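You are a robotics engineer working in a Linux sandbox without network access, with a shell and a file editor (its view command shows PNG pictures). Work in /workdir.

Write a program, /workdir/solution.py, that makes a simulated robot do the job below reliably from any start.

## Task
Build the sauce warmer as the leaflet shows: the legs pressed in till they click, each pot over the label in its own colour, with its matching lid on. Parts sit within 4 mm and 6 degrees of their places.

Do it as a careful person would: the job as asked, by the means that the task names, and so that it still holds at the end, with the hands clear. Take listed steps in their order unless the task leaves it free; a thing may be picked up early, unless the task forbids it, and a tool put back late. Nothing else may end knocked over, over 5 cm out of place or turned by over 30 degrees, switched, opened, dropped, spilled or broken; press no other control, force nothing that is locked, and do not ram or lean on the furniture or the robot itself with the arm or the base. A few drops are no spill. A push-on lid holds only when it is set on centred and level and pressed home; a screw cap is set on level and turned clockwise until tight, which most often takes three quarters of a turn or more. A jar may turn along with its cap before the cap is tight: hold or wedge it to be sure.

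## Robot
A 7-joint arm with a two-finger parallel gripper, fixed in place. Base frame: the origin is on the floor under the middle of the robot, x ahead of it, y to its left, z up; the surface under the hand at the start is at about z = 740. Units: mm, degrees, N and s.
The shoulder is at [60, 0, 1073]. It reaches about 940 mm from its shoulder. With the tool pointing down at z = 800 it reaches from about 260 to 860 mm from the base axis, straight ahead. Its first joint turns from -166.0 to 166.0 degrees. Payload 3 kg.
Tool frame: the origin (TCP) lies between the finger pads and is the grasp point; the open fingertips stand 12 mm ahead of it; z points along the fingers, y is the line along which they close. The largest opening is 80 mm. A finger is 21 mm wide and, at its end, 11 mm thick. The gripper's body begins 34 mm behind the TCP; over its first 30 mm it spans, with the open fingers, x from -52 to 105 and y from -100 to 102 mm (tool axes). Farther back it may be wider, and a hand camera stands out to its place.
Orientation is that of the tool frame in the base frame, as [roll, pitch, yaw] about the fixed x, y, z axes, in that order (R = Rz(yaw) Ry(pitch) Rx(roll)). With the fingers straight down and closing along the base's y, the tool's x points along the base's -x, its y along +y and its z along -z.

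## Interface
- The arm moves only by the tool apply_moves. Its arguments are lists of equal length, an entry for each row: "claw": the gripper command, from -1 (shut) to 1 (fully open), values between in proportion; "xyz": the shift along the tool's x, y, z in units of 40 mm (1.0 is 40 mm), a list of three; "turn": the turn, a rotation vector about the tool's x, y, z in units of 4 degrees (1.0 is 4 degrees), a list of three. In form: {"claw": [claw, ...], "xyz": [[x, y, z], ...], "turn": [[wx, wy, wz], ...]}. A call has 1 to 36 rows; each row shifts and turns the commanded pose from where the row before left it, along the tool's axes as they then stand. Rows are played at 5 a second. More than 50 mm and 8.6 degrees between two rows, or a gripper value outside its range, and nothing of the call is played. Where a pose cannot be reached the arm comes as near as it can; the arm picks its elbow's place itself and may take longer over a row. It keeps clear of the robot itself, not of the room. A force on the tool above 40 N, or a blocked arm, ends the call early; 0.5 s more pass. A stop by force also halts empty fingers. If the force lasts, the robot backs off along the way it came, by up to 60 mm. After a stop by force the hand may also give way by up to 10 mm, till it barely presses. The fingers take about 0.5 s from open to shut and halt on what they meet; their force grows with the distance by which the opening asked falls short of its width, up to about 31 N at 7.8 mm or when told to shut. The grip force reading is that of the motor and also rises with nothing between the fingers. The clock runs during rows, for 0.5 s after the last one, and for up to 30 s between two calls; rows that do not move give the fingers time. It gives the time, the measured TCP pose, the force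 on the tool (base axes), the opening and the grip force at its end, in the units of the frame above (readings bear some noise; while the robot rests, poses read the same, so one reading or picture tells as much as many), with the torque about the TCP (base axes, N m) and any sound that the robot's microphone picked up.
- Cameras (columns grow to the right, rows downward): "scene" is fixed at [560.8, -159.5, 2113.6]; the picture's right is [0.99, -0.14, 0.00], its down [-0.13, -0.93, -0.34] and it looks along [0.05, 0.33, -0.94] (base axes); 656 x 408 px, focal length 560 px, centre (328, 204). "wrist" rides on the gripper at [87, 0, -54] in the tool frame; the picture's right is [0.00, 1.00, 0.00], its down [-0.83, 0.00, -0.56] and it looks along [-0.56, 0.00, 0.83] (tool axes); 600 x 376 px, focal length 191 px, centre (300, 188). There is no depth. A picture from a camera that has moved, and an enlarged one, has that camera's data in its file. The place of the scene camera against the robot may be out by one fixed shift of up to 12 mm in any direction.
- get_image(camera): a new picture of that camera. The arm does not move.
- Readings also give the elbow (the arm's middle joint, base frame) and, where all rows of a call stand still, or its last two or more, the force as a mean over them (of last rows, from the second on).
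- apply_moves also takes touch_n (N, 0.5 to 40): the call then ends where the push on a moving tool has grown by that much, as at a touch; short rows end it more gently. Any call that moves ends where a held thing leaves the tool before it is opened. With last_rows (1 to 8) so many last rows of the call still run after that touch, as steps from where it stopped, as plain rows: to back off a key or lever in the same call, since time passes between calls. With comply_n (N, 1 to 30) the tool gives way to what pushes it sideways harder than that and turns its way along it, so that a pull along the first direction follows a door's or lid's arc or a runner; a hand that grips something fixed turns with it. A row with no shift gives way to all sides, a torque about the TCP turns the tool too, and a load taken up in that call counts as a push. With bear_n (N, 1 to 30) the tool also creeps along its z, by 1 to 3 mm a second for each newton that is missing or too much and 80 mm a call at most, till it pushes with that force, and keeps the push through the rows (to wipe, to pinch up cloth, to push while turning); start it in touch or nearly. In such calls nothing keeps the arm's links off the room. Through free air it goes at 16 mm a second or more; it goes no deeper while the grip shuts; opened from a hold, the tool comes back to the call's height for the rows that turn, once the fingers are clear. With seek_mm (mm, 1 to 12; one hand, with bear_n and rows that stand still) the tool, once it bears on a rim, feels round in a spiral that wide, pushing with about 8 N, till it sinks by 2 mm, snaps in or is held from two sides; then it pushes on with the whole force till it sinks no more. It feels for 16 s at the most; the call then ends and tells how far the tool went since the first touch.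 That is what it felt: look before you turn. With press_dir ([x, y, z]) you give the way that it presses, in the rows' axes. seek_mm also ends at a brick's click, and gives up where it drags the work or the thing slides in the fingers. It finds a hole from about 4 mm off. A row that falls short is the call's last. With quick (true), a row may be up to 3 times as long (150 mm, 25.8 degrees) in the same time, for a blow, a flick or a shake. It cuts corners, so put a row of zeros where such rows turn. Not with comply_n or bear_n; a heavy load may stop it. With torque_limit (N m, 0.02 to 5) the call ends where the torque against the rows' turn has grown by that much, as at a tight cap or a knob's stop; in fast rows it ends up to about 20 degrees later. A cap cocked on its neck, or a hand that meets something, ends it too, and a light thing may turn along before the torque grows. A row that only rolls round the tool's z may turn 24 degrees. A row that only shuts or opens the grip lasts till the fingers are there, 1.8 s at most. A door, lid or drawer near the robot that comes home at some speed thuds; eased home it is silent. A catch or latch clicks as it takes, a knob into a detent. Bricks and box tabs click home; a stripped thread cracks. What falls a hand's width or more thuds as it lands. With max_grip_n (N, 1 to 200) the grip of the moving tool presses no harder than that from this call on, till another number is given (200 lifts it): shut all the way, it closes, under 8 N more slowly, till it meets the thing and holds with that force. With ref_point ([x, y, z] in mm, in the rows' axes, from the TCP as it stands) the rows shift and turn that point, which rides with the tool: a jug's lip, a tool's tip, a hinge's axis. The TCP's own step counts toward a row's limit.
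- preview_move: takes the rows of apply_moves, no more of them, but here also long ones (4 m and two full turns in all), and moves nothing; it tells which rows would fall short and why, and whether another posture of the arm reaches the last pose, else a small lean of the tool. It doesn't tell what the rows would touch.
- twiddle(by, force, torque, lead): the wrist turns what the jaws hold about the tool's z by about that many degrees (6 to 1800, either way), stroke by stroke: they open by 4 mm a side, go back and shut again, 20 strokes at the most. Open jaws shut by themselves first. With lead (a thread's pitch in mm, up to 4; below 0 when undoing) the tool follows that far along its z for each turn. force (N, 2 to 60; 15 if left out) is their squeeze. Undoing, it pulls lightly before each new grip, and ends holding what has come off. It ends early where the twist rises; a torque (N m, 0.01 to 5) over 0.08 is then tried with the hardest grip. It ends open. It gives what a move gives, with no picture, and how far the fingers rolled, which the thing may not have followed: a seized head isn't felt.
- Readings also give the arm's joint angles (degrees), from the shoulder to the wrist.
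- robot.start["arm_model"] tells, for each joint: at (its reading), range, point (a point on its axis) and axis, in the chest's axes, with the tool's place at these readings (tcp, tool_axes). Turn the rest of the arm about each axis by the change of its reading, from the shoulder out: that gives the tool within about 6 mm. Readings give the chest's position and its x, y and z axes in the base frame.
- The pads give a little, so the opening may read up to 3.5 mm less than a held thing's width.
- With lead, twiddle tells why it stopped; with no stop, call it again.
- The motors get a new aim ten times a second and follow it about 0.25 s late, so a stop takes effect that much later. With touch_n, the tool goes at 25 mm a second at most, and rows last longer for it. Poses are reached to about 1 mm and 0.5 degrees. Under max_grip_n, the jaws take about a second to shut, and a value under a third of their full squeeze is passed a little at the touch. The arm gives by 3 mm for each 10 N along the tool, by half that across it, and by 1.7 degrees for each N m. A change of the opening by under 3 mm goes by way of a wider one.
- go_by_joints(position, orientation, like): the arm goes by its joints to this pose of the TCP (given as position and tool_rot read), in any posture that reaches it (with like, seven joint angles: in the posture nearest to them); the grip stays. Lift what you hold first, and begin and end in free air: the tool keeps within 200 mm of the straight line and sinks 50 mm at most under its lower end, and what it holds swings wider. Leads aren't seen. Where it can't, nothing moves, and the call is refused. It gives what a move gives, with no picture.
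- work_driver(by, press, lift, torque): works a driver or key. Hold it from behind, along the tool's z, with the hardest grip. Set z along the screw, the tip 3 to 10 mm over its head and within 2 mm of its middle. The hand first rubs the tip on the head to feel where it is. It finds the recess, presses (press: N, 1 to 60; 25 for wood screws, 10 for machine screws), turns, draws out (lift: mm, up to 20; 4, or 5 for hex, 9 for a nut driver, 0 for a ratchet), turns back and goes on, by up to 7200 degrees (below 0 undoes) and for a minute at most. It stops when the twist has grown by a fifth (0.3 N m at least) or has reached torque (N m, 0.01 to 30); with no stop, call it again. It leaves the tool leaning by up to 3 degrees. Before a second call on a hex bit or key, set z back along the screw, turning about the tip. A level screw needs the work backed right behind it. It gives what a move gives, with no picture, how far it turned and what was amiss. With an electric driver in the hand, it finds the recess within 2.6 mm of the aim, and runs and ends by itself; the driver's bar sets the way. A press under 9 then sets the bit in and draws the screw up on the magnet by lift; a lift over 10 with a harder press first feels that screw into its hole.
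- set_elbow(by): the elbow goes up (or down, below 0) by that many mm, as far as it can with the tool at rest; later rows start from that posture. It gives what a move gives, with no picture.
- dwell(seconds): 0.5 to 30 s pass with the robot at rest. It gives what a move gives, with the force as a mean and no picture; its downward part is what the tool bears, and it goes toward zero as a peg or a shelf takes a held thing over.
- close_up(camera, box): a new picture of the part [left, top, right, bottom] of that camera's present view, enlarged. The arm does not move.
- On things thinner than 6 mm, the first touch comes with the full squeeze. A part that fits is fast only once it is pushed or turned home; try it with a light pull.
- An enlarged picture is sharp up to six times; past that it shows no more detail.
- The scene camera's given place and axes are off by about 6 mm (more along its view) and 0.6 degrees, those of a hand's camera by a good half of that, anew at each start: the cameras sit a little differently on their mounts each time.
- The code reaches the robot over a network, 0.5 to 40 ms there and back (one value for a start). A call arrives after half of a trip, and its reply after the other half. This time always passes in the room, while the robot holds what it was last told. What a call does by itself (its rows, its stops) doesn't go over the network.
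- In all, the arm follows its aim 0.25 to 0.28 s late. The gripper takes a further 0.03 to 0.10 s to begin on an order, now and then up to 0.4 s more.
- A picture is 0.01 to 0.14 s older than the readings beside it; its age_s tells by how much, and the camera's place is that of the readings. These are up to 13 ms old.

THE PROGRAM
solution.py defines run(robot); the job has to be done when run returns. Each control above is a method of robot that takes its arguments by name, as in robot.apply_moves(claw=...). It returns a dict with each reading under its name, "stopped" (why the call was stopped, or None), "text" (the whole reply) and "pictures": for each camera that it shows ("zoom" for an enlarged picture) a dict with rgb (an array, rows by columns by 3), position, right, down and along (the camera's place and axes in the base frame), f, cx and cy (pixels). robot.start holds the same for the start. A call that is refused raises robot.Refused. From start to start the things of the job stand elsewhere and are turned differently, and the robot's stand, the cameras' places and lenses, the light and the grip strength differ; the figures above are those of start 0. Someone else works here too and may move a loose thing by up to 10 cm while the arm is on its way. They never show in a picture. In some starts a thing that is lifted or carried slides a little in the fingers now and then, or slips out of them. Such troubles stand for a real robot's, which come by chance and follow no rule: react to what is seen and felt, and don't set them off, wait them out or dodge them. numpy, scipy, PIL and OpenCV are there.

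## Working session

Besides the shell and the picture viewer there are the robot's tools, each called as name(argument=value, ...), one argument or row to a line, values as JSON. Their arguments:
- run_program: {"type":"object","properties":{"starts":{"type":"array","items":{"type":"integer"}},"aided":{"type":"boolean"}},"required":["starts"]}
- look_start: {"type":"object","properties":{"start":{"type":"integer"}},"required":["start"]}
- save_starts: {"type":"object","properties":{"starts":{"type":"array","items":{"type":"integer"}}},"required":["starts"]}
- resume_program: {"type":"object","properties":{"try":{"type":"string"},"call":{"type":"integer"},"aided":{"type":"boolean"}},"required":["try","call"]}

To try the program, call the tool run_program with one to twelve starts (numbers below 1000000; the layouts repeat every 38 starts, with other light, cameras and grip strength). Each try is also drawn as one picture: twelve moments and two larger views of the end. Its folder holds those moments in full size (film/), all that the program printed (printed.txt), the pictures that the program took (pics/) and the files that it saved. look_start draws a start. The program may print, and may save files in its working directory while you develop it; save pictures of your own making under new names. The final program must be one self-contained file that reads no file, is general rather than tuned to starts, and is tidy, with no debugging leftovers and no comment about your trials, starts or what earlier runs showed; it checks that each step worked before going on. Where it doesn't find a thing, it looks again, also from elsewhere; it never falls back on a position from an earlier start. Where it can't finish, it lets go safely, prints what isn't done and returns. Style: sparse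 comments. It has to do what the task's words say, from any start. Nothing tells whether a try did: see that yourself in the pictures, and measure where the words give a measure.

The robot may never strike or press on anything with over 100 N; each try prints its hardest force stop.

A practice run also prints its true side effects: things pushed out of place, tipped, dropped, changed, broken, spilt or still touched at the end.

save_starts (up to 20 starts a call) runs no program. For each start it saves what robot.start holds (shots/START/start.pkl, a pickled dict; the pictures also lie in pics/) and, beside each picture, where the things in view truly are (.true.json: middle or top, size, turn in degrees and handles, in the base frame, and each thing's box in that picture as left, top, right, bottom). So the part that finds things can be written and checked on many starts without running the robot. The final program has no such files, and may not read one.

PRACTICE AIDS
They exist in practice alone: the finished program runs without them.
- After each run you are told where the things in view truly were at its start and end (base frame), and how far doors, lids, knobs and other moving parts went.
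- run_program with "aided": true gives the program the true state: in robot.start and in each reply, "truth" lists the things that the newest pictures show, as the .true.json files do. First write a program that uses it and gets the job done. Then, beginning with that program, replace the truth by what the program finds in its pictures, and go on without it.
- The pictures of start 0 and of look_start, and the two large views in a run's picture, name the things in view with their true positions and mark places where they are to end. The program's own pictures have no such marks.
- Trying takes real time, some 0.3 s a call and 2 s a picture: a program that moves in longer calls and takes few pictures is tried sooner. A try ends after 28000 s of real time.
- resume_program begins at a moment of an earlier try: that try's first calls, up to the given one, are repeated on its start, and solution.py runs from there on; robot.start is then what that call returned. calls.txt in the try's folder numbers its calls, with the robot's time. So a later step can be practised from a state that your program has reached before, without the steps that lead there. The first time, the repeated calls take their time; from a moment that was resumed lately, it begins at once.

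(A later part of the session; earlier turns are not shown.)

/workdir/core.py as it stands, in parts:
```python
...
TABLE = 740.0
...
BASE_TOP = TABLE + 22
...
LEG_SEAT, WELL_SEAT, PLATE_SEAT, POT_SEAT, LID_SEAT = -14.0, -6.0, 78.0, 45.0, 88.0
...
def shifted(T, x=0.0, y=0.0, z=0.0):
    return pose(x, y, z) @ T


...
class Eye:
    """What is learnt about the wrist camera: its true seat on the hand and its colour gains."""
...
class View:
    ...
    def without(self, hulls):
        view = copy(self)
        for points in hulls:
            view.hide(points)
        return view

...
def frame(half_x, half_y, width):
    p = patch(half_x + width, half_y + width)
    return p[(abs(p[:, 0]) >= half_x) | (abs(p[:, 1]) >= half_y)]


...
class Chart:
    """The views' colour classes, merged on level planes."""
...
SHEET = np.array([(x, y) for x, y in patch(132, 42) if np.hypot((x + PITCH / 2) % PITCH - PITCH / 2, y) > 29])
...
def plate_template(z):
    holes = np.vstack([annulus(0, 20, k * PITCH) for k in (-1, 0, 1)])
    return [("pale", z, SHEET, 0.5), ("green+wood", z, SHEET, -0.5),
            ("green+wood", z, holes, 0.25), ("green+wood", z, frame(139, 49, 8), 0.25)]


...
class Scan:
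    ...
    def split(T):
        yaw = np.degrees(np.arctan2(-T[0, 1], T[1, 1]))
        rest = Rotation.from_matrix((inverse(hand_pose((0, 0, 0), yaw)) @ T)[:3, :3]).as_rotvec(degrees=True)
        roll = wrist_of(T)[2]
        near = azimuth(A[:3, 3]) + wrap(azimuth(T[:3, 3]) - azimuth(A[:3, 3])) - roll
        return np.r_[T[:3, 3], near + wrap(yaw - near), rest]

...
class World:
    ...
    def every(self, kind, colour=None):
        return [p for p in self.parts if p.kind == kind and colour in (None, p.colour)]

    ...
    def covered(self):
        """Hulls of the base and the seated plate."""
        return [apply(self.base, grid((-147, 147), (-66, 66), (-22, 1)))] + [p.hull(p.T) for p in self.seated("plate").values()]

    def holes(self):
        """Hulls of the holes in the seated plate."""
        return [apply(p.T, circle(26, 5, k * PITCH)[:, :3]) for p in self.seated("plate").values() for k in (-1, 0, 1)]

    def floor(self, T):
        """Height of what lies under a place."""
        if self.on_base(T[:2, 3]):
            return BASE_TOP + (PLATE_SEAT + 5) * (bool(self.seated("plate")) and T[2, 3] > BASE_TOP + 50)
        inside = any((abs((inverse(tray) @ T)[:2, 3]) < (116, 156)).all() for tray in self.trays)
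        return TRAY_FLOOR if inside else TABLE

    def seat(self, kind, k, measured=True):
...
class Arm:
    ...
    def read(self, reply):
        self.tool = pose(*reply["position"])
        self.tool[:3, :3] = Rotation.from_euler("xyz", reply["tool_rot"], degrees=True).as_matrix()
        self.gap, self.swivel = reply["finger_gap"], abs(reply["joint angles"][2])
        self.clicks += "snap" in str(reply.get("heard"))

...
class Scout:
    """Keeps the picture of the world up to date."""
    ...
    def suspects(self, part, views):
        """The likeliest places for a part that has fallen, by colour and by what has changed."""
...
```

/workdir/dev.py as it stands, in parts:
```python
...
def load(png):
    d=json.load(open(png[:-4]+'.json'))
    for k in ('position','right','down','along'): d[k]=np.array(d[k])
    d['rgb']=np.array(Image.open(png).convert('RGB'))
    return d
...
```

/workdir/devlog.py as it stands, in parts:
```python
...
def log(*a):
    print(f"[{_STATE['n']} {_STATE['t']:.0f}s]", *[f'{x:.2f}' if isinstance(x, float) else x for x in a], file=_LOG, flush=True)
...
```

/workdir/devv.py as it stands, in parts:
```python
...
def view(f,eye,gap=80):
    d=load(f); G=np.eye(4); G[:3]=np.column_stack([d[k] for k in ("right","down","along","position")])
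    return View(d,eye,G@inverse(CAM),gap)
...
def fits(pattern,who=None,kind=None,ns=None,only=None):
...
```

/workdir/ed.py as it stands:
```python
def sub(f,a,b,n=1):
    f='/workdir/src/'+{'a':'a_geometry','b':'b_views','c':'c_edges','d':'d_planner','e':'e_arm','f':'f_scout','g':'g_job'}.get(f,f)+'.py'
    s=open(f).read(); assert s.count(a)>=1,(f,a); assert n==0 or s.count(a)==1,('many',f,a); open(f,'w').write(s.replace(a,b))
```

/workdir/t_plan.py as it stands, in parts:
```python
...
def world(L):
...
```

run_program(
  starts=[157,162,164,166,168,172,173,174],
  aided=true,
)

```text
start 157: the program ran to its end; ended at 411 s after 284 calls; force stops 0; side effects: none; picture: runs/042_start157/film.png
truly, at the start (base frame, mm): slate base middle [244.0, 540.0, 751.0], turned -45.0 degrees; warmer plate middle [-7.0, 794.0, 758.0], turned 43.0 degrees; tealight middle [261.0, 324.0, 748.0], turned -57.0 degrees; red sauce pot middle [620.0, 465.0, 765.0], turned 99.0 degrees; red pot lid middle [371.0, 325.0, 759.0], turned 136.0 degrees; tealight middle [181.0, 440.0, 748.0], turned 90.0 degrees; black sauce pot middle [360.0, 585.0, 765.0], turned -43.0 degrees; black pot lid middle [540.0, 180.0, 755.0], turned 37.0 degrees; tealight middle [212.0, 365.0, 748.0], turned 78.0 degrees; pink sauce pot middle [484.0, 110.0, 765.0], turned 57.0 degrees; pink pot lid middle [470.0, 276.0, 759.0], turned -129.0 degrees; warmer leg middle [3.0, 653.0, 800.0], turned 133.0 degrees; warmer leg middle [46.0, 694.0, 800.0], turned 133.0 degrees; warmer leg middle [90.0, 735.0, 800.0], turned 133.0 degrees; warmer leg middle [133.0, 776.0, 800.0], turned 133.0 degrees; green pot tray middle [467.0, 318.0, 747.0], turned -45.0 degrees
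truly, at the end (base frame, mm): slate base middle [244.0, 539.0, 751.0], turned -45.0 degrees; warmer plate middle [200.0, 604.0, 770.0], turned -5.0 degrees; tealight middle [308.0, 486.0, 764.0], turned -52.0 degrees; red sauce pot middle [620.0, 465.0, 765.0], turned 99.0 degrees; tealight middle [194.0, 604.0, 764.0], turned 95.0 degrees; black sauce pot middle [364.0, 592.0, 765.0], turned -61.0 degrees; tealight middle [251.0, 545.0, 764.0], turned 82.0 degrees; warmer leg middle [187.0, 657.0, 800.0], turned 121.0 degrees; warmer leg middle [139.0, 610.0, 800.0], turned 130.0 degrees; warmer leg middle [361.0, 481.0, 800.0], turned 104.0 degrees; green leg tray middle [16.0, 769.0, 753.0], turned -47.0 degrees; warmer leaflet middle [477.0, 738.0, 873.0], turned -40.0 degrees; green pot tray middle [467.0, 318.0, 747.0], turned -45.0 degrees
gave up ('plate', 0)
Not done: plate 1

start 162: the program ran to its end; ended at 721 s after 427 calls; force stops 0; side effects: none; picture: runs/042_start162/film.png
truly, at the start (base frame, mm): slate base middle [517.0, 49.0, 751.0], turned -94.0 degrees; warmer plate middle [507.0, 440.0, 758.0], turned -7.0 degrees; tealight middle [624.0, -209.0, 752.0], turned 24.0 degrees; red sauce pot middle [523.0, -402.0, 765.0], turned 49.0 degrees; red pot lid middle [364.0, -65.0, 755.0], turned -69.0 degrees; tealight middle [370.0, 12.0, 748.0], turned 91.0 degrees; black sauce pot middle [434.0, -171.0, 769.0], turned -103.0 degrees; black pot lid middle [360.0, -409.0, 755.0], turned 124.0 degrees; tealight middle [715.0, -355.0, 748.0], turned 107.0 degrees; pink sauce pot middle [383.0, -264.0, 769.0], turned -17.0 degrees; pink pot lid middle [488.0, -285.0, 759.0], turned 156.0 degrees; warmer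 leg middle [404.0, 342.0, 800.0], turned 83.0 degrees; warmer leg middle [463.0, 335.0, 800.0], turned 83.0 degrees; warmer leg middle [523.0, 327.0, 800.0], turned 83.0 degrees; warmer leg middle [582.0, 319.0, 800.0], turned 83.0 degrees; green leg tray middle [502.0, 405.0, 753.0], turned -97.0 degrees
truly, at the end (base frame, mm): slate base middle [517.0, 49.0, 751.0], turned -94.0 degrees; warmer plate middle [558.0, 125.0, 803.0], turned -61.0 degrees; tealight middle [526.0, 49.0, 764.0], turned 51.0 degrees; red sauce pot middle [523.0, -402.0, 765.0], turned 49.0 degrees; red pot lid middle [364.0, -65.0, 755.0], turned -69.0 degrees; tealight middle [521.0, -32.0, 764.0], turned 87.0 degrees; black pot lid middle [360.0, -409.0, 755.0], turned 124.0 degrees; tealight middle [532.0, 132.0, 764.0], turned 154.0 degrees; pink pot lid middle [488.0, -285.0, 759.0], turned 156.0 degrees; warmer leg middle [551.0, -78.0, 800.0], turned 32.0 degrees; warmer leg middle [568.0, 170.0, 800.0], turned 61.0 degrees; warmer leg middle [483.0, -73.0, 800.0], turned 36.0 degrees; warmer leg middle [500.0, 174.0, 800.0], turned 70.0 degrees; warmer leaflet middle [831.0, 6.0, 873.0], turned -89.0 degrees; green pot tray middle [505.0, -255.0, 747.0], turned -90.0 degrees; green leg tray middle [502.0, 405.0, 753.0], turned -97.0 degrees
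gave up ('plate', 0)
Not done: plate 1

start 164: the program ran to its end; ended at 293 s after 215 calls; force stops 0; side effects: none; picture: runs/042_start164/film.png
truly, at the start (base frame, mm): slate base middle [453.0, 255.0, 751.0], turned -45.0 degrees; warmer plate middle [188.0, 524.0, 758.0], turned 47.0 degrees; tealight middle [789.0, 96.0, 752.0], turned 93.0 degrees; red sauce pot middle [629.0, -36.0, 769.0], turned 95.0 degrees; red pot lid middle [727.0, 144.0, 759.0], turned 93.0 degrees; tealight middle [687.0, 58.0, 752.0], turned -148.0 degrees; black sauce pot middle [573.0, 308.0, 765.0], turned 112.0 degrees; black pot lid middle [813.0, -96.0, 755.0], turned 93.0 degrees; tealight middle [643.0, 232.0, 748.0], turned -107.0 degrees; pink sauce pot middle [710.0, -156.0, 765.0], turned -46.0 degrees; pink pot lid middle [446.0, 55.0, 755.0], turned -71.0 degrees; warmer leg middle [207.0, 383.0, 800.0], turned 137.0 degrees; warmer leg middle [248.0, 427.0, 800.0], turned 137.0 degrees; warmer leg middle [289.0, 470.0, 800.0], turned 137.0 degrees; warmer leg middle [330.0, 514.0, 800.0], turned 137.0 degrees; green leg tray middle [214.0, 500.0, 753.0], turned -43.0 degrees
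truly, at the end (base frame, mm): slate base middle [453.0, 255.0, 751.0], turned -45.0 degrees; warmer plate middle [459.0, 261.0, 842.0], turned -45.0 degrees; tealight middle [458.0, 260.0, 764.0], turned 118.0 degrees; red sauce pot middle [629.0, -36.0, 769.0], turned 95.0 degrees; red pot lid middle [727.0, 144.0, 759.0], turned 93.0 degrees; black sauce pot middle [573.0, 308.0, 765.0], turned 112.0 degrees; black pot lid middle [813.0, -96.0, 755.0], turned 93.0 degrees; tealight middle [516.0, 202.0, 764.0], turned -108.0 degrees; pink sauce pot middle [710.0, -156.0, 765.0], turned -46.0 degrees; pink pot lid middle [446.0, 55.0, 755.0], turned -71.0 degrees; warmer leg middle [347.0, 324.0, 800.0], turned 114.0 degrees; warmer leg middle [395.0, 372.0, 800.0], turned 119.0 degrees; warmer leg middle [523.0, 149.0, 800.0], turned 90.0 degrees; warmer leg middle [571.0, 197.0, 800.0], turned 95.0 degrees; warmer leaflet middle [642.0, 483.0, 873.0], turned -48.0 degrees; green pot tray middle [679.0, 35.0, 747.0], turned -45.0 degrees
Done.

start 166: the program ran to its end; ended at 1102 s after 621 calls; force stops 0; side effects: none; picture: runs/042_start166/film.png
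truly, at the start (base frame, mm): slate base middle [382.0, 326.0, 751.0], turned -45.0 degrees; warmer plate middle [128.0, 555.0, 758.0], turned 49.0 degrees; tealight middle [377.0, 135.0, 748.0], turned -174.0 degrees; red sauce pot middle [629.0, -97.0, 765.0], turned -121.0 degrees; red pot lid middle [535.0, 363.0, 755.0], turned -132.0 degrees; tealight middle [397.0, 457.0, 748.0], turned 105.0 degrees; black sauce pot middle [728.0, 19.0, 765.0], turned -109.0 degrees; black pot lid middle [548.0, 54.0, 759.0], turned 162.0 degrees; tealight middle [444.0, 11.0, 748.0], turned -53.0 degrees; pink sauce pot middle [622.0, 125.0, 769.0], turned -52.0 degrees; pink pot lid middle [320.0, 226.0, 755.0], turned 164.0 degrees; warmer leg middle [153.0, 415.0, 800.0], turned 139.0 degrees; warmer leg middle [192.0, 460.0, 800.0], turned 139.0 degrees; warmer leg middle [231.0, 506.0, 800.0], turned 139.0 degrees; warmer leg middle [270.0, 551.0, 800.0], turned 139.0 degrees; green pot tray middle [608.0, 106.0, 747.0], turned -45.0 degrees
truly, at the end (base frame, mm): slate base middle [382.0, 325.0, 751.0], turned -45.0 degrees; warmer plate middle [333.0, 374.0, 803.0], turned -27.0 degrees; tealight middle [329.0, 389.0, 764.0], turned -146.0 degrees; red sauce pot middle [629.0, -97.0, 765.0], turned -121.0 degrees; red pot lid middle [636.0, 220.0, 759.0], turned -137.0 degrees; tealight middle [388.0, 332.0, 764.0], turned 96.0 degrees; black sauce pot middle [728.0, 19.0, 765.0], turned -109.0 degrees; black pot lid middle [548.0, 54.0, 759.0], turned 162.0 degrees; tealight middle [448.0, 273.0, 765.0], turned -21.0 degrees; pink sauce pot middle [622.0, 125.0, 769.0], turned -52.0 degrees; pink pot lid middle [320.0, 226.0, 755.0], turned 164.0 degrees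; warmer leg middle [276.0, 395.0, 800.0], turned 126.0 degrees; warmer leg middle [324.0, 443.0, 800.0], turned 125.0 degrees; warmer leg middle [451.0, 220.0, 800.0], turned 95.0 degrees; warmer leg middle [500.0, 268.0, 800.0], turned 99.0 degrees; green pot tray middle [608.0, 106.0, 747.0], turned -45.0 degrees
gave up ('plate', 0)
Not done: plate 1

start 168: the program ran to its end; ended at 418 s after 294 calls; force stops 0; side effects: none; picture: runs/042_start168/film.png
truly, at the start (base frame, mm): slate base middle [453.0, 255.0, 751.0], turned -45.0 degrees; warmer plate middle [210.0, 514.0, 758.0], turned 43.0 degrees; tealight middle [328.0, 225.0, 748.0], turned -95.0 degrees; red sauce pot middle [763.0, 103.0, 769.0], turned 90.0 degrees; red pot lid middle [449.0, 72.0, 755.0], turned -26.0 degrees; tealight middle [553.0, 364.0, 748.0], turned -63.0 degrees; black sauce pot middle [855.0, -11.0, 765.0], turned 44.0 degrees; black pot lid middle [684.0, -190.0, 755.0], turned -151.0 degrees; tealight middle [543.0, 18.0, 752.0], turned -67.0 degrees; pink sauce pot middle [816.0, 198.0, 765.0], turned 80.0 degrees; pink pot lid middle [665.0, 24.0, 759.0], turned 52.0 degrees; warmer leg middle [219.0, 372.0, 800.0], turned 133.0 degrees; warmer leg middle [263.0, 413.0, 800.0], turned 133.0 degrees; warmer leg middle [307.0, 454.0, 800.0], turned 133.0 degrees; warmer leg middle [350.0, 494.0, 800.0], turned 133.0 degrees; green pot tray middle [679.0, 35.0, 747.0], turned -45.0 degrees
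truly, at the end (base frame, mm): slate base middle [453.0, 255.0, 751.0], turned -45.0 degrees; warmer plate middle [460.0, 261.0, 842.0], turned -45.0 degrees; tealight middle [401.0, 320.0, 764.0], turned -85.0 degrees; red sauce pot middle [763.0, 103.0, 769.0], turned 90.0 degrees; red pot lid middle [449.0, 72.0, 755.0], turned -26.0 degrees; tealight middle [459.0, 261.0, 764.0], turned -75.0 degrees; black sauce pot middle [855.0, -11.0, 765.0], turned 44.0 degrees; black pot lid middle [684.0, -190.0, 755.0], turned -151.0 degrees; tealight middle [517.0, 203.0, 764.0], turned -45.0 degrees; pink sauce pot middle [816.0, 198.0, 765.0], turned 80.0 degrees; pink pot lid middle [665.0, 24.0, 759.0], turned 52.0 degrees; warmer leg middle [347.0, 325.0, 800.0], turned 116.0 degrees; warmer leg middle [395.0, 373.0, 800.0], turned 115.0 degrees; warmer leaflet middle [624.0, 523.0, 873.0], turned -47.0 degrees; green leg tray middle [234.0, 488.0, 753.0], turned -47.0 degrees; green pot tray middle [679.0, 35.0, 747.0], turned -45.0 degrees
Done.

start 172: the program ran to its end; ended at 551 s after 357 calls; force stops 0; side effects: none; picture: runs/042_start172/film.png
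truly, at the start (base frame, mm): slate base middle [421.0, 515.0, 751.0], turned -21.0 degrees; warmer plate middle [123.0, 719.0, 758.0], turned 44.0 degrees; tealight middle [605.0, 276.0, 752.0], turned 86.0 degrees; red sauce pot middle [800.0, 188.0, 765.0], turned 146.0 degrees; red pot lid middle [694.0, 336.0, 759.0], turned -35.0 degrees; tealight middle [288.0, 373.0, 748.0], turned 27.0 degrees; black sauce pot middle [818.0, 347.0, 765.0], turned 79.0 degrees; black pot lid middle [527.0, 243.0, 759.0], turned 127.0 degrees; tealight middle [450.0, 218.0, 752.0], turned -66.0 degrees; pink sauce pot middle [684.0, 103.0, 765.0], turned 154.0 degrees; pink pot lid middle [368.0, 296.0, 755.0], turned 9.0 degrees; warmer leg middle [135.0, 577.0, 800.0], turned 134.0 degrees; warmer leg middle [178.0, 619.0, 800.0], turned 134.0 degrees; warmer leg middle [221.0, 660.0, 800.0], turned 134.0 degrees; warmer leg middle [265.0, 702.0, 800.0], turned 134.0 degrees; green leg tray middle [148.0, 694.0, 753.0], turned -46.0 degrees
truly, at the end (base frame, mm): slate base middle [421.0, 515.0, 751.0], turned -21.0 degrees; warmer plate middle [340.0, 596.0, 770.0], turned -1.0 degrees; tealight middle [424.0, 523.0, 764.0], turned 115.0 degrees; red sauce pot middle [800.0, 188.0, 765.0], turned 146.0 degrees; red pot lid middle [694.0, 336.0, 759.0], turned -35.0 degrees; tealight middle [349.0, 553.0, 764.0], turned 30.0 degrees; black sauce pot middle [818.0, 347.0, 765.0], turned 79.0 degrees; black pot lid middle [527.0, 243.0, 759.0], turned 127.0 degrees; tealight middle [501.0, 493.0, 764.0], turned -47.0 degrees; pink sauce pot middle [684.0, 103.0, 765.0], turned 154.0 degrees; pink pot lid middle [368.0, 296.0, 755.0], turned 9.0 degrees; warmer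 leg middle [296.0, 536.0, 800.0], turned 118.0 degrees; warmer leg middle [321.0, 599.0, 800.0], turned 118.0 degrees; warmer leg middle [528.0, 447.0, 800.0], turned 104.0 degrees; warmer leg middle [552.0, 510.0, 800.0], turned 104.0 degrees; warmer leaflet middle [587.0, 713.0, 873.0], turned -43.0 degrees
gave up ('plate', 0)
Not done: plate 1

start 173: the program ran to its end; ended at 333 s after 234 calls; force stops 0; side effects: none; picture: runs/042_start173/film.png
truly, at the start (base frame, mm): slate base middle [453.0, 467.0, 751.0], turned -45.0 degrees; warmer plate middle [189.0, 734.0, 758.0], turned 52.0 degrees; tealight middle [836.0, 397.0, 748.0], turned 29.0 degrees; red sauce pot middle [753.0, 113.0, 765.0], turned 90.0 degrees; red pot lid middle [594.0, 505.0, 755.0], turned -27.0 degrees; tealight middle [453.0, 627.0, 748.0], turned -118.0 degrees; black sauce pot middle [582.0, 158.0, 769.0], turned 162.0 degrees; black pot lid middle [853.0, 188.0, 755.0], turned -132.0 degrees; tealight middle [890.0, 252.0, 748.0], turned -165.0 degrees; pink sauce pot middle [423.0, 314.0, 765.0], turned 164.0 degrees; pink pot lid middle [691.0, 35.0, 755.0], turned 88.0 degrees; warmer leg middle [221.0, 595.0, 800.0], turned 142.0 degrees; warmer leg middle [258.0, 643.0, 800.0], turned 142.0 degrees; warmer leg middle [294.0, 690.0, 800.0], turned 142.0 degrees; warmer leg middle [331.0, 738.0, 800.0], turned 142.0 degrees; green pot tray middle [679.0, 247.0, 747.0], turned -45.0 degrees
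truly, at the end (base frame, mm): slate base middle [453.0, 467.0, 751.0], turned -45.0 degrees; warmer plate middle [459.0, 474.0, 842.0], turned -45.0 degrees; tealight middle [517.0, 415.0, 764.0], turned -50.0 degrees; red sauce pot middle [753.0, 113.0, 765.0], turned 90.0 degrees; red pot lid middle [594.0, 505.0, 755.0], turned -27.0 degrees; tealight middle [400.0, 532.0, 764.0], turned -119.0 degrees; black sauce pot middle [582.0, 158.0, 769.0], turned 162.0 degrees; black pot lid middle [853.0, 188.0, 755.0], turned -132.0 degrees; tealight middle [459.0, 473.0, 764.0], turned 169.0 degrees; pink sauce pot middle [423.0, 314.0, 765.0], turned 164.0 degrees; pink pot lid middle [691.0, 35.0, 755.0], turned 88.0 degrees; warmer leg middle [347.0, 537.0, 800.0], turned 130.0 degrees; warmer leg middle [395.0, 585.0, 800.0], turned 130.0 degrees; warmer leg middle [522.0, 361.0, 800.0], turned 110.0 degrees; warmer leg middle [570.0, 409.0, 800.0], turned 110.0 degrees; warmer leaflet middle [703.0, 668.0, 873.0], turned -48.0 degrees
Done.

start 174: the program ran to its end; ended at 512 s after 347 calls; force stops 0; side effects: none; picture: runs/042_start174/film.png
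truly, at the start (base frame, mm): slate base middle [474.0, 501.0, 751.0], turned -63.0 degrees; warmer plate middle [161.0, 679.0, 758.0], turned 47.0 degrees; tealight middle [631.0, 239.0, 752.0], turned -85.0 degrees; red sauce pot middle [677.0, 170.0, 769.0], turned -97.0 degrees; red pot lid middle [698.0, 295.0, 759.0], turned -129.0 degrees; tealight middle [608.0, 116.0, 752.0], turned 144.0 degrees; black sauce pot middle [782.0, 345.0, 765.0], turned -154.0 degrees; black pot lid middle [734.0, 80.0, 755.0], turned 76.0 degrees; tealight middle [316.0, 377.0, 748.0], turned 12.0 degrees; pink sauce pot middle [381.0, 292.0, 765.0], turned 73.0 degrees; pink pot lid middle [474.0, 264.0, 755.0], turned -132.0 degrees; warmer leg middle [182.0, 538.0, 800.0], turned 137.0 degrees; warmer leg middle [222.0, 582.0, 800.0], turned 137.0 degrees; warmer leg middle [263.0, 627.0, 800.0], turned 137.0 degrees; warmer leg middle [303.0, 671.0, 800.0], turned 137.0 degrees; green pot tray middle [643.0, 212.0, 747.0], turned -45.0 degrees
truly, at the end (base frame, mm): slate base middle [474.0, 501.0, 751.0], turned -63.0 degrees; warmer plate middle [482.0, 505.0, 842.0], turned -63.0 degrees; tealight middle [517.0, 430.0, 764.0], turned -61.0 degrees; red sauce pot middle [677.0, 170.0, 769.0], turned -97.0 degrees; red pot lid middle [698.0, 295.0, 759.0], turned -129.0 degrees; tealight middle [444.0, 578.0, 764.0], turned -161.0 degrees; black sauce pot middle [782.0, 345.0, 765.0], turned -154.0 degrees; black pot lid middle [734.0, 80.0, 755.0], turned 76.0 degrees; tealight middle [481.0, 504.0, 764.0], turned 13.0 degrees; pink sauce pot middle [381.0, 292.0, 765.0], turned 73.0 degrees; pink pot lid middle [474.0, 264.0, 755.0], turned -132.0 degrees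; warmer leg middle [395.0, 600.0, 800.0], turned 122.0 degrees; warmer leg middle [456.0, 631.0, 800.0], turned 123.0 degrees; warmer leg middle [506.0, 378.0, 800.0], turned 107.0 degrees; warmer leg middle [567.0, 409.0, 800.0], turned 107.0 degrees; warmer leaflet middle [663.0, 638.0, 873.0], turned -45.0 degrees
Done.
```

```bash
cd /workdir && for s in 157 162 166 172 168 174; do echo == $s; awk '/DROP/{f=1} f' runs/042_start$s/log.txt | grep -E "DROP|SETBACK|hunt|TRUTH warmer plate|hold|\] grip|\] set|STOP" | sed -E 's/ +/ /g; s/ was \[[^]]*\]//; s/ tcp.*//' | cut -c1-110 | head -14; done
```

```text
== 157
[181 237s] DROP plate 10 of 14 [155.12 622.12 882.76]
[181 237s] SETBACK dropped on purpose
[182 238s] TRUTH warmer plate [200.0, 604.0, 770.0] yaw -5.00 tilt 4
[183 239s] TRUTH warmer plate [200.0, 604.0, 770.0] yaw -5.00 tilt 5
[184 241s] TRUTH warmer plate [200.0, 604.0, 770.0] yaw -5.00 tilt 5
[185 244s] TRUTH warmer plate [200.0, 604.0, 770.0] yaw -5.00 tilt 5
[186 244s] TRUTH warmer plate [200.0, 604.0, 770.0] yaw -5.00 tilt 5
[187 247s] TRUTH warmer plate [200.0, 604.0, 770.0] yaw -5.00 tilt 5
[188 247s] TRUTH warmer plate [200.0, 604.0, 770.0] yaw -5.00 tilt 5
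[189 249s] TRUTH warmer plate [200.0, 604.0, 770.0] yaw -5.00 tilt 5
[190 249s] TRUTH warmer plate [200.0, 604.0, 770.0] yaw -5.00 tilt 5
[191 250s] TRUTH warmer plate [200.0, 604.0, 770.0] yaw -5.00 tilt 5
[192 253s] TRUTH warmer plate [200.0, 604.0, 770.0] yaw -5.00 tilt 5
[193 253s] TRUTH warmer plate [200.0, 604.0, 770.0] yaw -5.00 tilt 5
== 162
[168 231s] DROP plate 12 of 15 [520.49 144.78 883.06]
[168 231s] SETBACK dropped on purpose
[196 270s] hunt plate 0.51 [583.1 81.23 795.65] 61.45 95.05
[214 306s] hunt plate 0.34 [566.6 84.75 811.56] 57.34 96.47
[214 306s] SETBACK no plate was found
[240 347s] hunt plate 0.52 [578.71 84.67 800.15] 61.48 94.10
[257 383s] hunt plate 0.54 [576.11 105.73 786.91] 61.20 96.51
[257 383s] SETBACK no plate was found
[282 425s] hunt plate 0.33 [313.46 428.4 767.03] 46.20 73.43
[291 444s] hunt plate 0.41 [314.73 444.65 776.06] 44.46 -66.84
[300 463s] hunt plate 0.28 [306.93 381.42 774.19] 45.18 75.34
[309 482s] hunt plate 0.36 [562.97 90.2 815.38] 58.72 99.18
[328 523s] hunt plate 0.35 [297.99 375.91 784.34] 44.51 73.48
[337 542s] hunt plate 0.32 [301.26 387.74 774.94] 46.43 69.92
== 166
[212 292s] DROP plate 13 of 16 [378.55 342.53 883.06]
[212 292s] SETBACK dropped on purpose
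[250 351s] hunt plate 0.35 [-30.88 460.85 750.23] 49.95 -18.57
[259 370s] hunt plate 0.37 [-22.96 422.83 783.49] 50.27 -8.21
[268 390s] hunt plate 0.43 [-23.04 441.16 764.68] 50.61 -10.40
[277 410s] hunt plate 0.40 [443.19 379.71 852.88] 44.19 -83.30
[297 452s] hunt plate 0.36 [-18.4 437.97 765.88] 51.61 -11.06
[306 474s] hunt plate 0.35 [-25.43 460.42 745.61] 49.71 -18.87
[315 493s] hunt plate 0.35 [-30.12 457.9 753.31] 50.62 -20.96
[324 512s] hunt plate 0.42 [438.86 381.01 856.16] 44.41 -96.36
[324 512s] SETBACK no plate was found
[363 576s] hunt plate 0.35 [-27.09 460.03 748.02] 50.15 -20.64
[372 596s] hunt plate 0.33 [-30.93 467.76 743.34] 49.75 -23.49
[381 615s] hunt plate 0.33 [-14.19 436.06 765.5 ] 52.16 -10.26
== 172
[176 232s] DROP plate 10 of 14 [313.81 578.13 883.18]
[176 232s] SETBACK dropped on purpose
[201 268s] hunt plate 0.47 [482.36 576.94 822.48] 48.31 103.89
[219 305s] hunt plate 0.47 [484.69 575.23 822.3 ] 48.41 -73.96
[219 305s] SETBACK no plate was found
[247 347s] hunt plate 0.45 [473.17 582.13 825.23] 48.35 -66.81
[266 386s] hunt plate 0.50 [478.2 587.74 817.17] 48.34 -73.03
[266 386s] SETBACK no plate was found
[290 425s] hunt plate 0.44 [476.34 586.42 819.2 ] 48.26 -65.14
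[309 464s] hunt plate 0.47 [482.8 587.87 813.08] 48.25 110.57
[309 464s] SETBACK no plate was found
[334 505s] hunt plate 0.45 [486.6 587.91 809.98] 48.30 108.84
[354 544s] hunt plate 0.49 [472.49 590.51 819.21] 48.24 -68.56
[354 544s] SETBACK no plate was found
== 168
[200 264s] DROP plate 15 of 16 [488.69 232.56 885.8 ]
[200 264s] SETBACK dropped on purpose
[225 303s] hunt plate 0.46 [-103.41 468.65 791.36] 55.33 -64.58
[232 322s] hunt plate 0.83 [415.57 276.63 772.4 ] 10.71 -30.84
[232 322s] grip plate 6.19 tilt 2.67 [ 373.1 -110.8] 34
[243 341s] hold plate 0.97 [-0.04 0.69 -0.19] [-0.67 0.05 0.67]
[244 341s] SETBACK the place for the plate isn't where it was
[249 347s] hold plate 0.96 [-0.04 -0.04 -0.11] [ 0.17 0.13 -0.1 ]
[254 356s] TRUTH warmer plate [413.0, 273.0, 774.0] yaw -31.00 tilt 11
[276 390s] hunt plate 0.82 [413.62 273.95 771.92] 10.81 -31.09
[276 390s] grip plate 6.74 tilt 2.60 [ 369.93 -110.75] 34
[287 410s] hold plate 0.96 [ 1.01 0.5 -0.68] [-0.44 -0.04 1.02]
[291 414s] set plate True [ 0.56 -0.19 0.06] False
[293 418s] TRUTH warmer plate [460.0, 261.0, 842.0] yaw -45.00 tilt 0
== 174
[175 243s] DROP plate 15 of 16 [461.85 540.29 885.4 ]
[175 243s] SETBACK dropped on purpose
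[203 283s] hunt plate 0.71 [439.82 536.29 772.3 ] 9.74 -57.15
[203 283s] grip plate 7.96 tilt 1.57 [581.28 -66.74] 34
[214 302s] hold plate 0.96 [-0.15 -0.67 -6.97] [1.4 0.15 0.13]
[216 303s] hold plate 0.98 [-0.18 0.1 -0.28] [-0.09 -0.06 0.02]
[217 303s] SETBACK the place for the plate isn't where it was
[222 309s] hold plate 0.96 [-0.13 -0.06 0.28] [-0.01 0.06 -0.11]
[250 354s] hunt plate 0.73 [440.19 535.49 772.43] 9.84 -57.24
[250 354s] grip plate 6.77 tilt 1.65 [580.65 -66.66] 34
[258 369s] SETBACK the plate isn't held any more
[259 370s] STOP stopped in row 1: the held thing left the tool; the commanded pose is now the measured one
[282 406s] hunt plate 0.72 [441.35 535.05 772.53] 9.78 -55.62
[282 406s] grip plate 6.48 tilt 1.87 [581.41 -68.37] 34
```

```bash
cd /workdir && python3 - <<'E'
from ed import sub
sub('b','''        return plate_template(floor + 12)
''','''        return plate_template(floor + 12) + [("new", floor + 12, SHEET, 0.5), ("new", floor + 12, frame(145, 55, 10), -0.2)]
''')
sub('f','''        beside = Chart([v.without(world.covered()) for v in views], world.base[:2, 3], 660, 3)
        upon = Chart([v.without(world.holes()) for v in views], world.base[:2, 3], 180, 3)
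        levels = [(beside, TABLE + 2), (upon, world.floor(shifted(world.base, z=100)))]
        if part.kind == "plate":
            levels.append((upon, BASE_TOP + PLATE_SEAT + 5))
''','''        beside = Chart([v.without([] if part.kind == "plate" else world.covered()) for v in views], world.base[:2, 3], 660, 3)
        upon = Chart([v.without(world.holes()) for v in views], world.base[:2, 3], 180, 3)
        levels = [(beside, TABLE + 2), (upon, world.floor(shifted(world.base, z=100)))]
        if part.kind == "plate":
            levels = [(beside, z) for z in (TABLE + 4, BASE_TOP, BASE_TOP + 40)]
''')
sub('f','''(0.55 if part.kind == "plate" else 0.35)''','''(0.58 if part.kind == "plate" else 0.35)''')
sub('g','''        if not seen and self.load.misses < 2:''','''        if not seen and self.load.misses < (1 if kind == "plate" else 2):''')
E
python3 build.py devlog.py x_slip.py
cat > t_pl3.py <<'E'
from devv import *
import pickle,sys,re
np.set_printoptions(suppress=True,precision=0,linewidth=200)
for d in sorted(glob.glob('runs/039_*')+glob.glob('runs/04[12]_*')):
    C=pickle.load(open(d+'/calls.pkl','rb')); F=pickle.load(open(d+'/fits.pkl','rb'))
    files=[f for f in sorted(glob.glob(d+'/pics/*.png'),key=lambda f:int(f.split('/')[-1].split('_')[0])) if not f.split('/')[-1].startswith('000_') and 'scene' not in f]
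    n0=int(re.search(r'\[(\d+) \d+s\] DROP',open(d+'/log.txt').read())[1])
    eye=Eye(); eye.mount,eye.gain=F[-1]['mount'],F[-1]['gain']
    pics=[n for n,name,kw,r in C if name in('get_image','close_up')]
    i=next(i for i,n in enumerate(pics) if n>n0)
    tr=[t for n,_,_,r in C if n0<n<=pics[i+5] for t in r.get('truth') or [] if 'plate' in t['name']][-1]
    s=Scout.__new__(Scout); s.world=w=World(); w.base=F[0]['out'][0]; s.blanks=[]
    for kind in('leg','tealight'):
        for k,p in enumerate(w.every(kind)): p.T=w.seat(kind,k); p.seat=k
    s.first_views=[view(f,eye) for f in files[:6]]; out=[]
    core.log=lambda *a: out.append((round(a[2],2),round(np.hypot(*(a[3]-tr['centre'][:2]))),a[4]-740))
    list(s.suspects(w.every('plate')[0],[view(f,eye) for f in files[i:i+6]]))
    print(d[5:],tr['centre'][2],tr.get('tilt'),[tuple(map(float,o)) for o in out],flush=True)
E
python3 t_pl3.py
```

```text
039_start157 764.0 6 [(1.21, 6.0, 22.0), (0.87, 76.0, 22.0), (0.87, 78.0, 4.0)]
039_start158 814.0 65 [(0.49, 448.0, 4.0)]
039_start162 767.0 7 [(1.3, 3.0, 22.0), (0.94, 78.0, 22.0), (0.92, 79.0, 4.0)]
039_start163 767.0 11 [(1.27, 5.0, 4.0), (0.97, 85.0, 4.0), (0.89, 77.0, 4.0)]
039_start164 37.0 163 [(0.52, 853.0, 4.0)]
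039_start165 813.0 20 [(0.74, 4.0, 62.0), (0.6, 77.0, 62.0), (0.55, 70.0, 62.0)]
039_start166 763.0 17 [(1.1, 0.0, 4.0), (0.86, 76.0, 4.0), (0.76, 74.0, 22.0)]
039_start168 813.0 20 [(0.67, 8.0, 62.0), (0.57, 573.0, 4.0)]
041_start157 768.0 0 [(1.27, 4.0, 22.0), (0.96, 77.0, 22.0), (0.9, 78.0, 22.0)]
041_start162 768.0 0 [(1.33, 2.0, 22.0), (0.99, 77.0, 22.0), (0.94, 77.0, 22.0)]
041_start163 757.0 18 [(1.3, 1.0, 4.0), (0.95, 79.0, 4.0), (0.95, 82.0, 4.0)]
041_start165 765.0 7 [(1.3, 4.0, 22.0), (0.92, 77.0, 22.0), (0.92, 74.0, 4.0)]
041_start166 75.0 144 [(0.58, 206.0, 4.0), (0.58, 214.0, 4.0), (0.58, 214.0, 4.0)]
041_start168 774.0 0 [(1.0, 2.0, 22.0), (0.76, 80.0, 22.0), (0.69, 77.0, 22.0)]
041_start170 815.0 20 [(0.61, 17.0, 22.0), (0.52, 62.0, 22.0)]
041_start171 803.0 61 [(0.49, 471.0, 62.0)]
042_start157 770.0 5 [(1.09, 0.0, 22.0), (0.79, 77.0, 22.0), (0.76, 74.0, 22.0)]
042_start162 803.0 61 [(0.54, 411.0, 4.0)]
042_start164 767.0 2 [(1.32, 2.0, 22.0), (0.96, 77.0, 22.0), (0.93, 78.0, 22.0)]
042_start166 803.0 17 [(0.89, 6.0, 62.0), (0.73, 77.0, 62.0), (0.6, 69.0, 22.0)]
042_start168 774.0 10 [(0.8, 11.0, 62.0), (0.64, 72.0, 62.0), (0.62, 54.0, 22.0)]
042_start172 770.0 16 [(0.95, 4.0, 4.0), (0.69, 80.0, 4.0), (0.68, 78.0, 22.0)]
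042_start173 768.0 0 [(1.32, 2.0, 22.0), (0.96, 77.0, 22.0), (0.94, 77.0, 22.0)]
042_start174 774.0 10 [(0.84, 6.0, 22.0), (0.74, 18.0, 62.0), (0.72, 128.0, 22.0)]
```

```bash
cd /workdir && sed -i 's/(0.58 if part.kind == "plate" else 0.35)/(0.6 if part.kind == "plate" else 0.35)/' src/f_scout.py && sed -i "s/^DROPS=.*/DROPS={'leg':.5}/; s/^del STEPS.*/del STEPS[7:]/" x_slip.py && python3 build.py devlog.py x_slip.py
```

```text
(no output)
```

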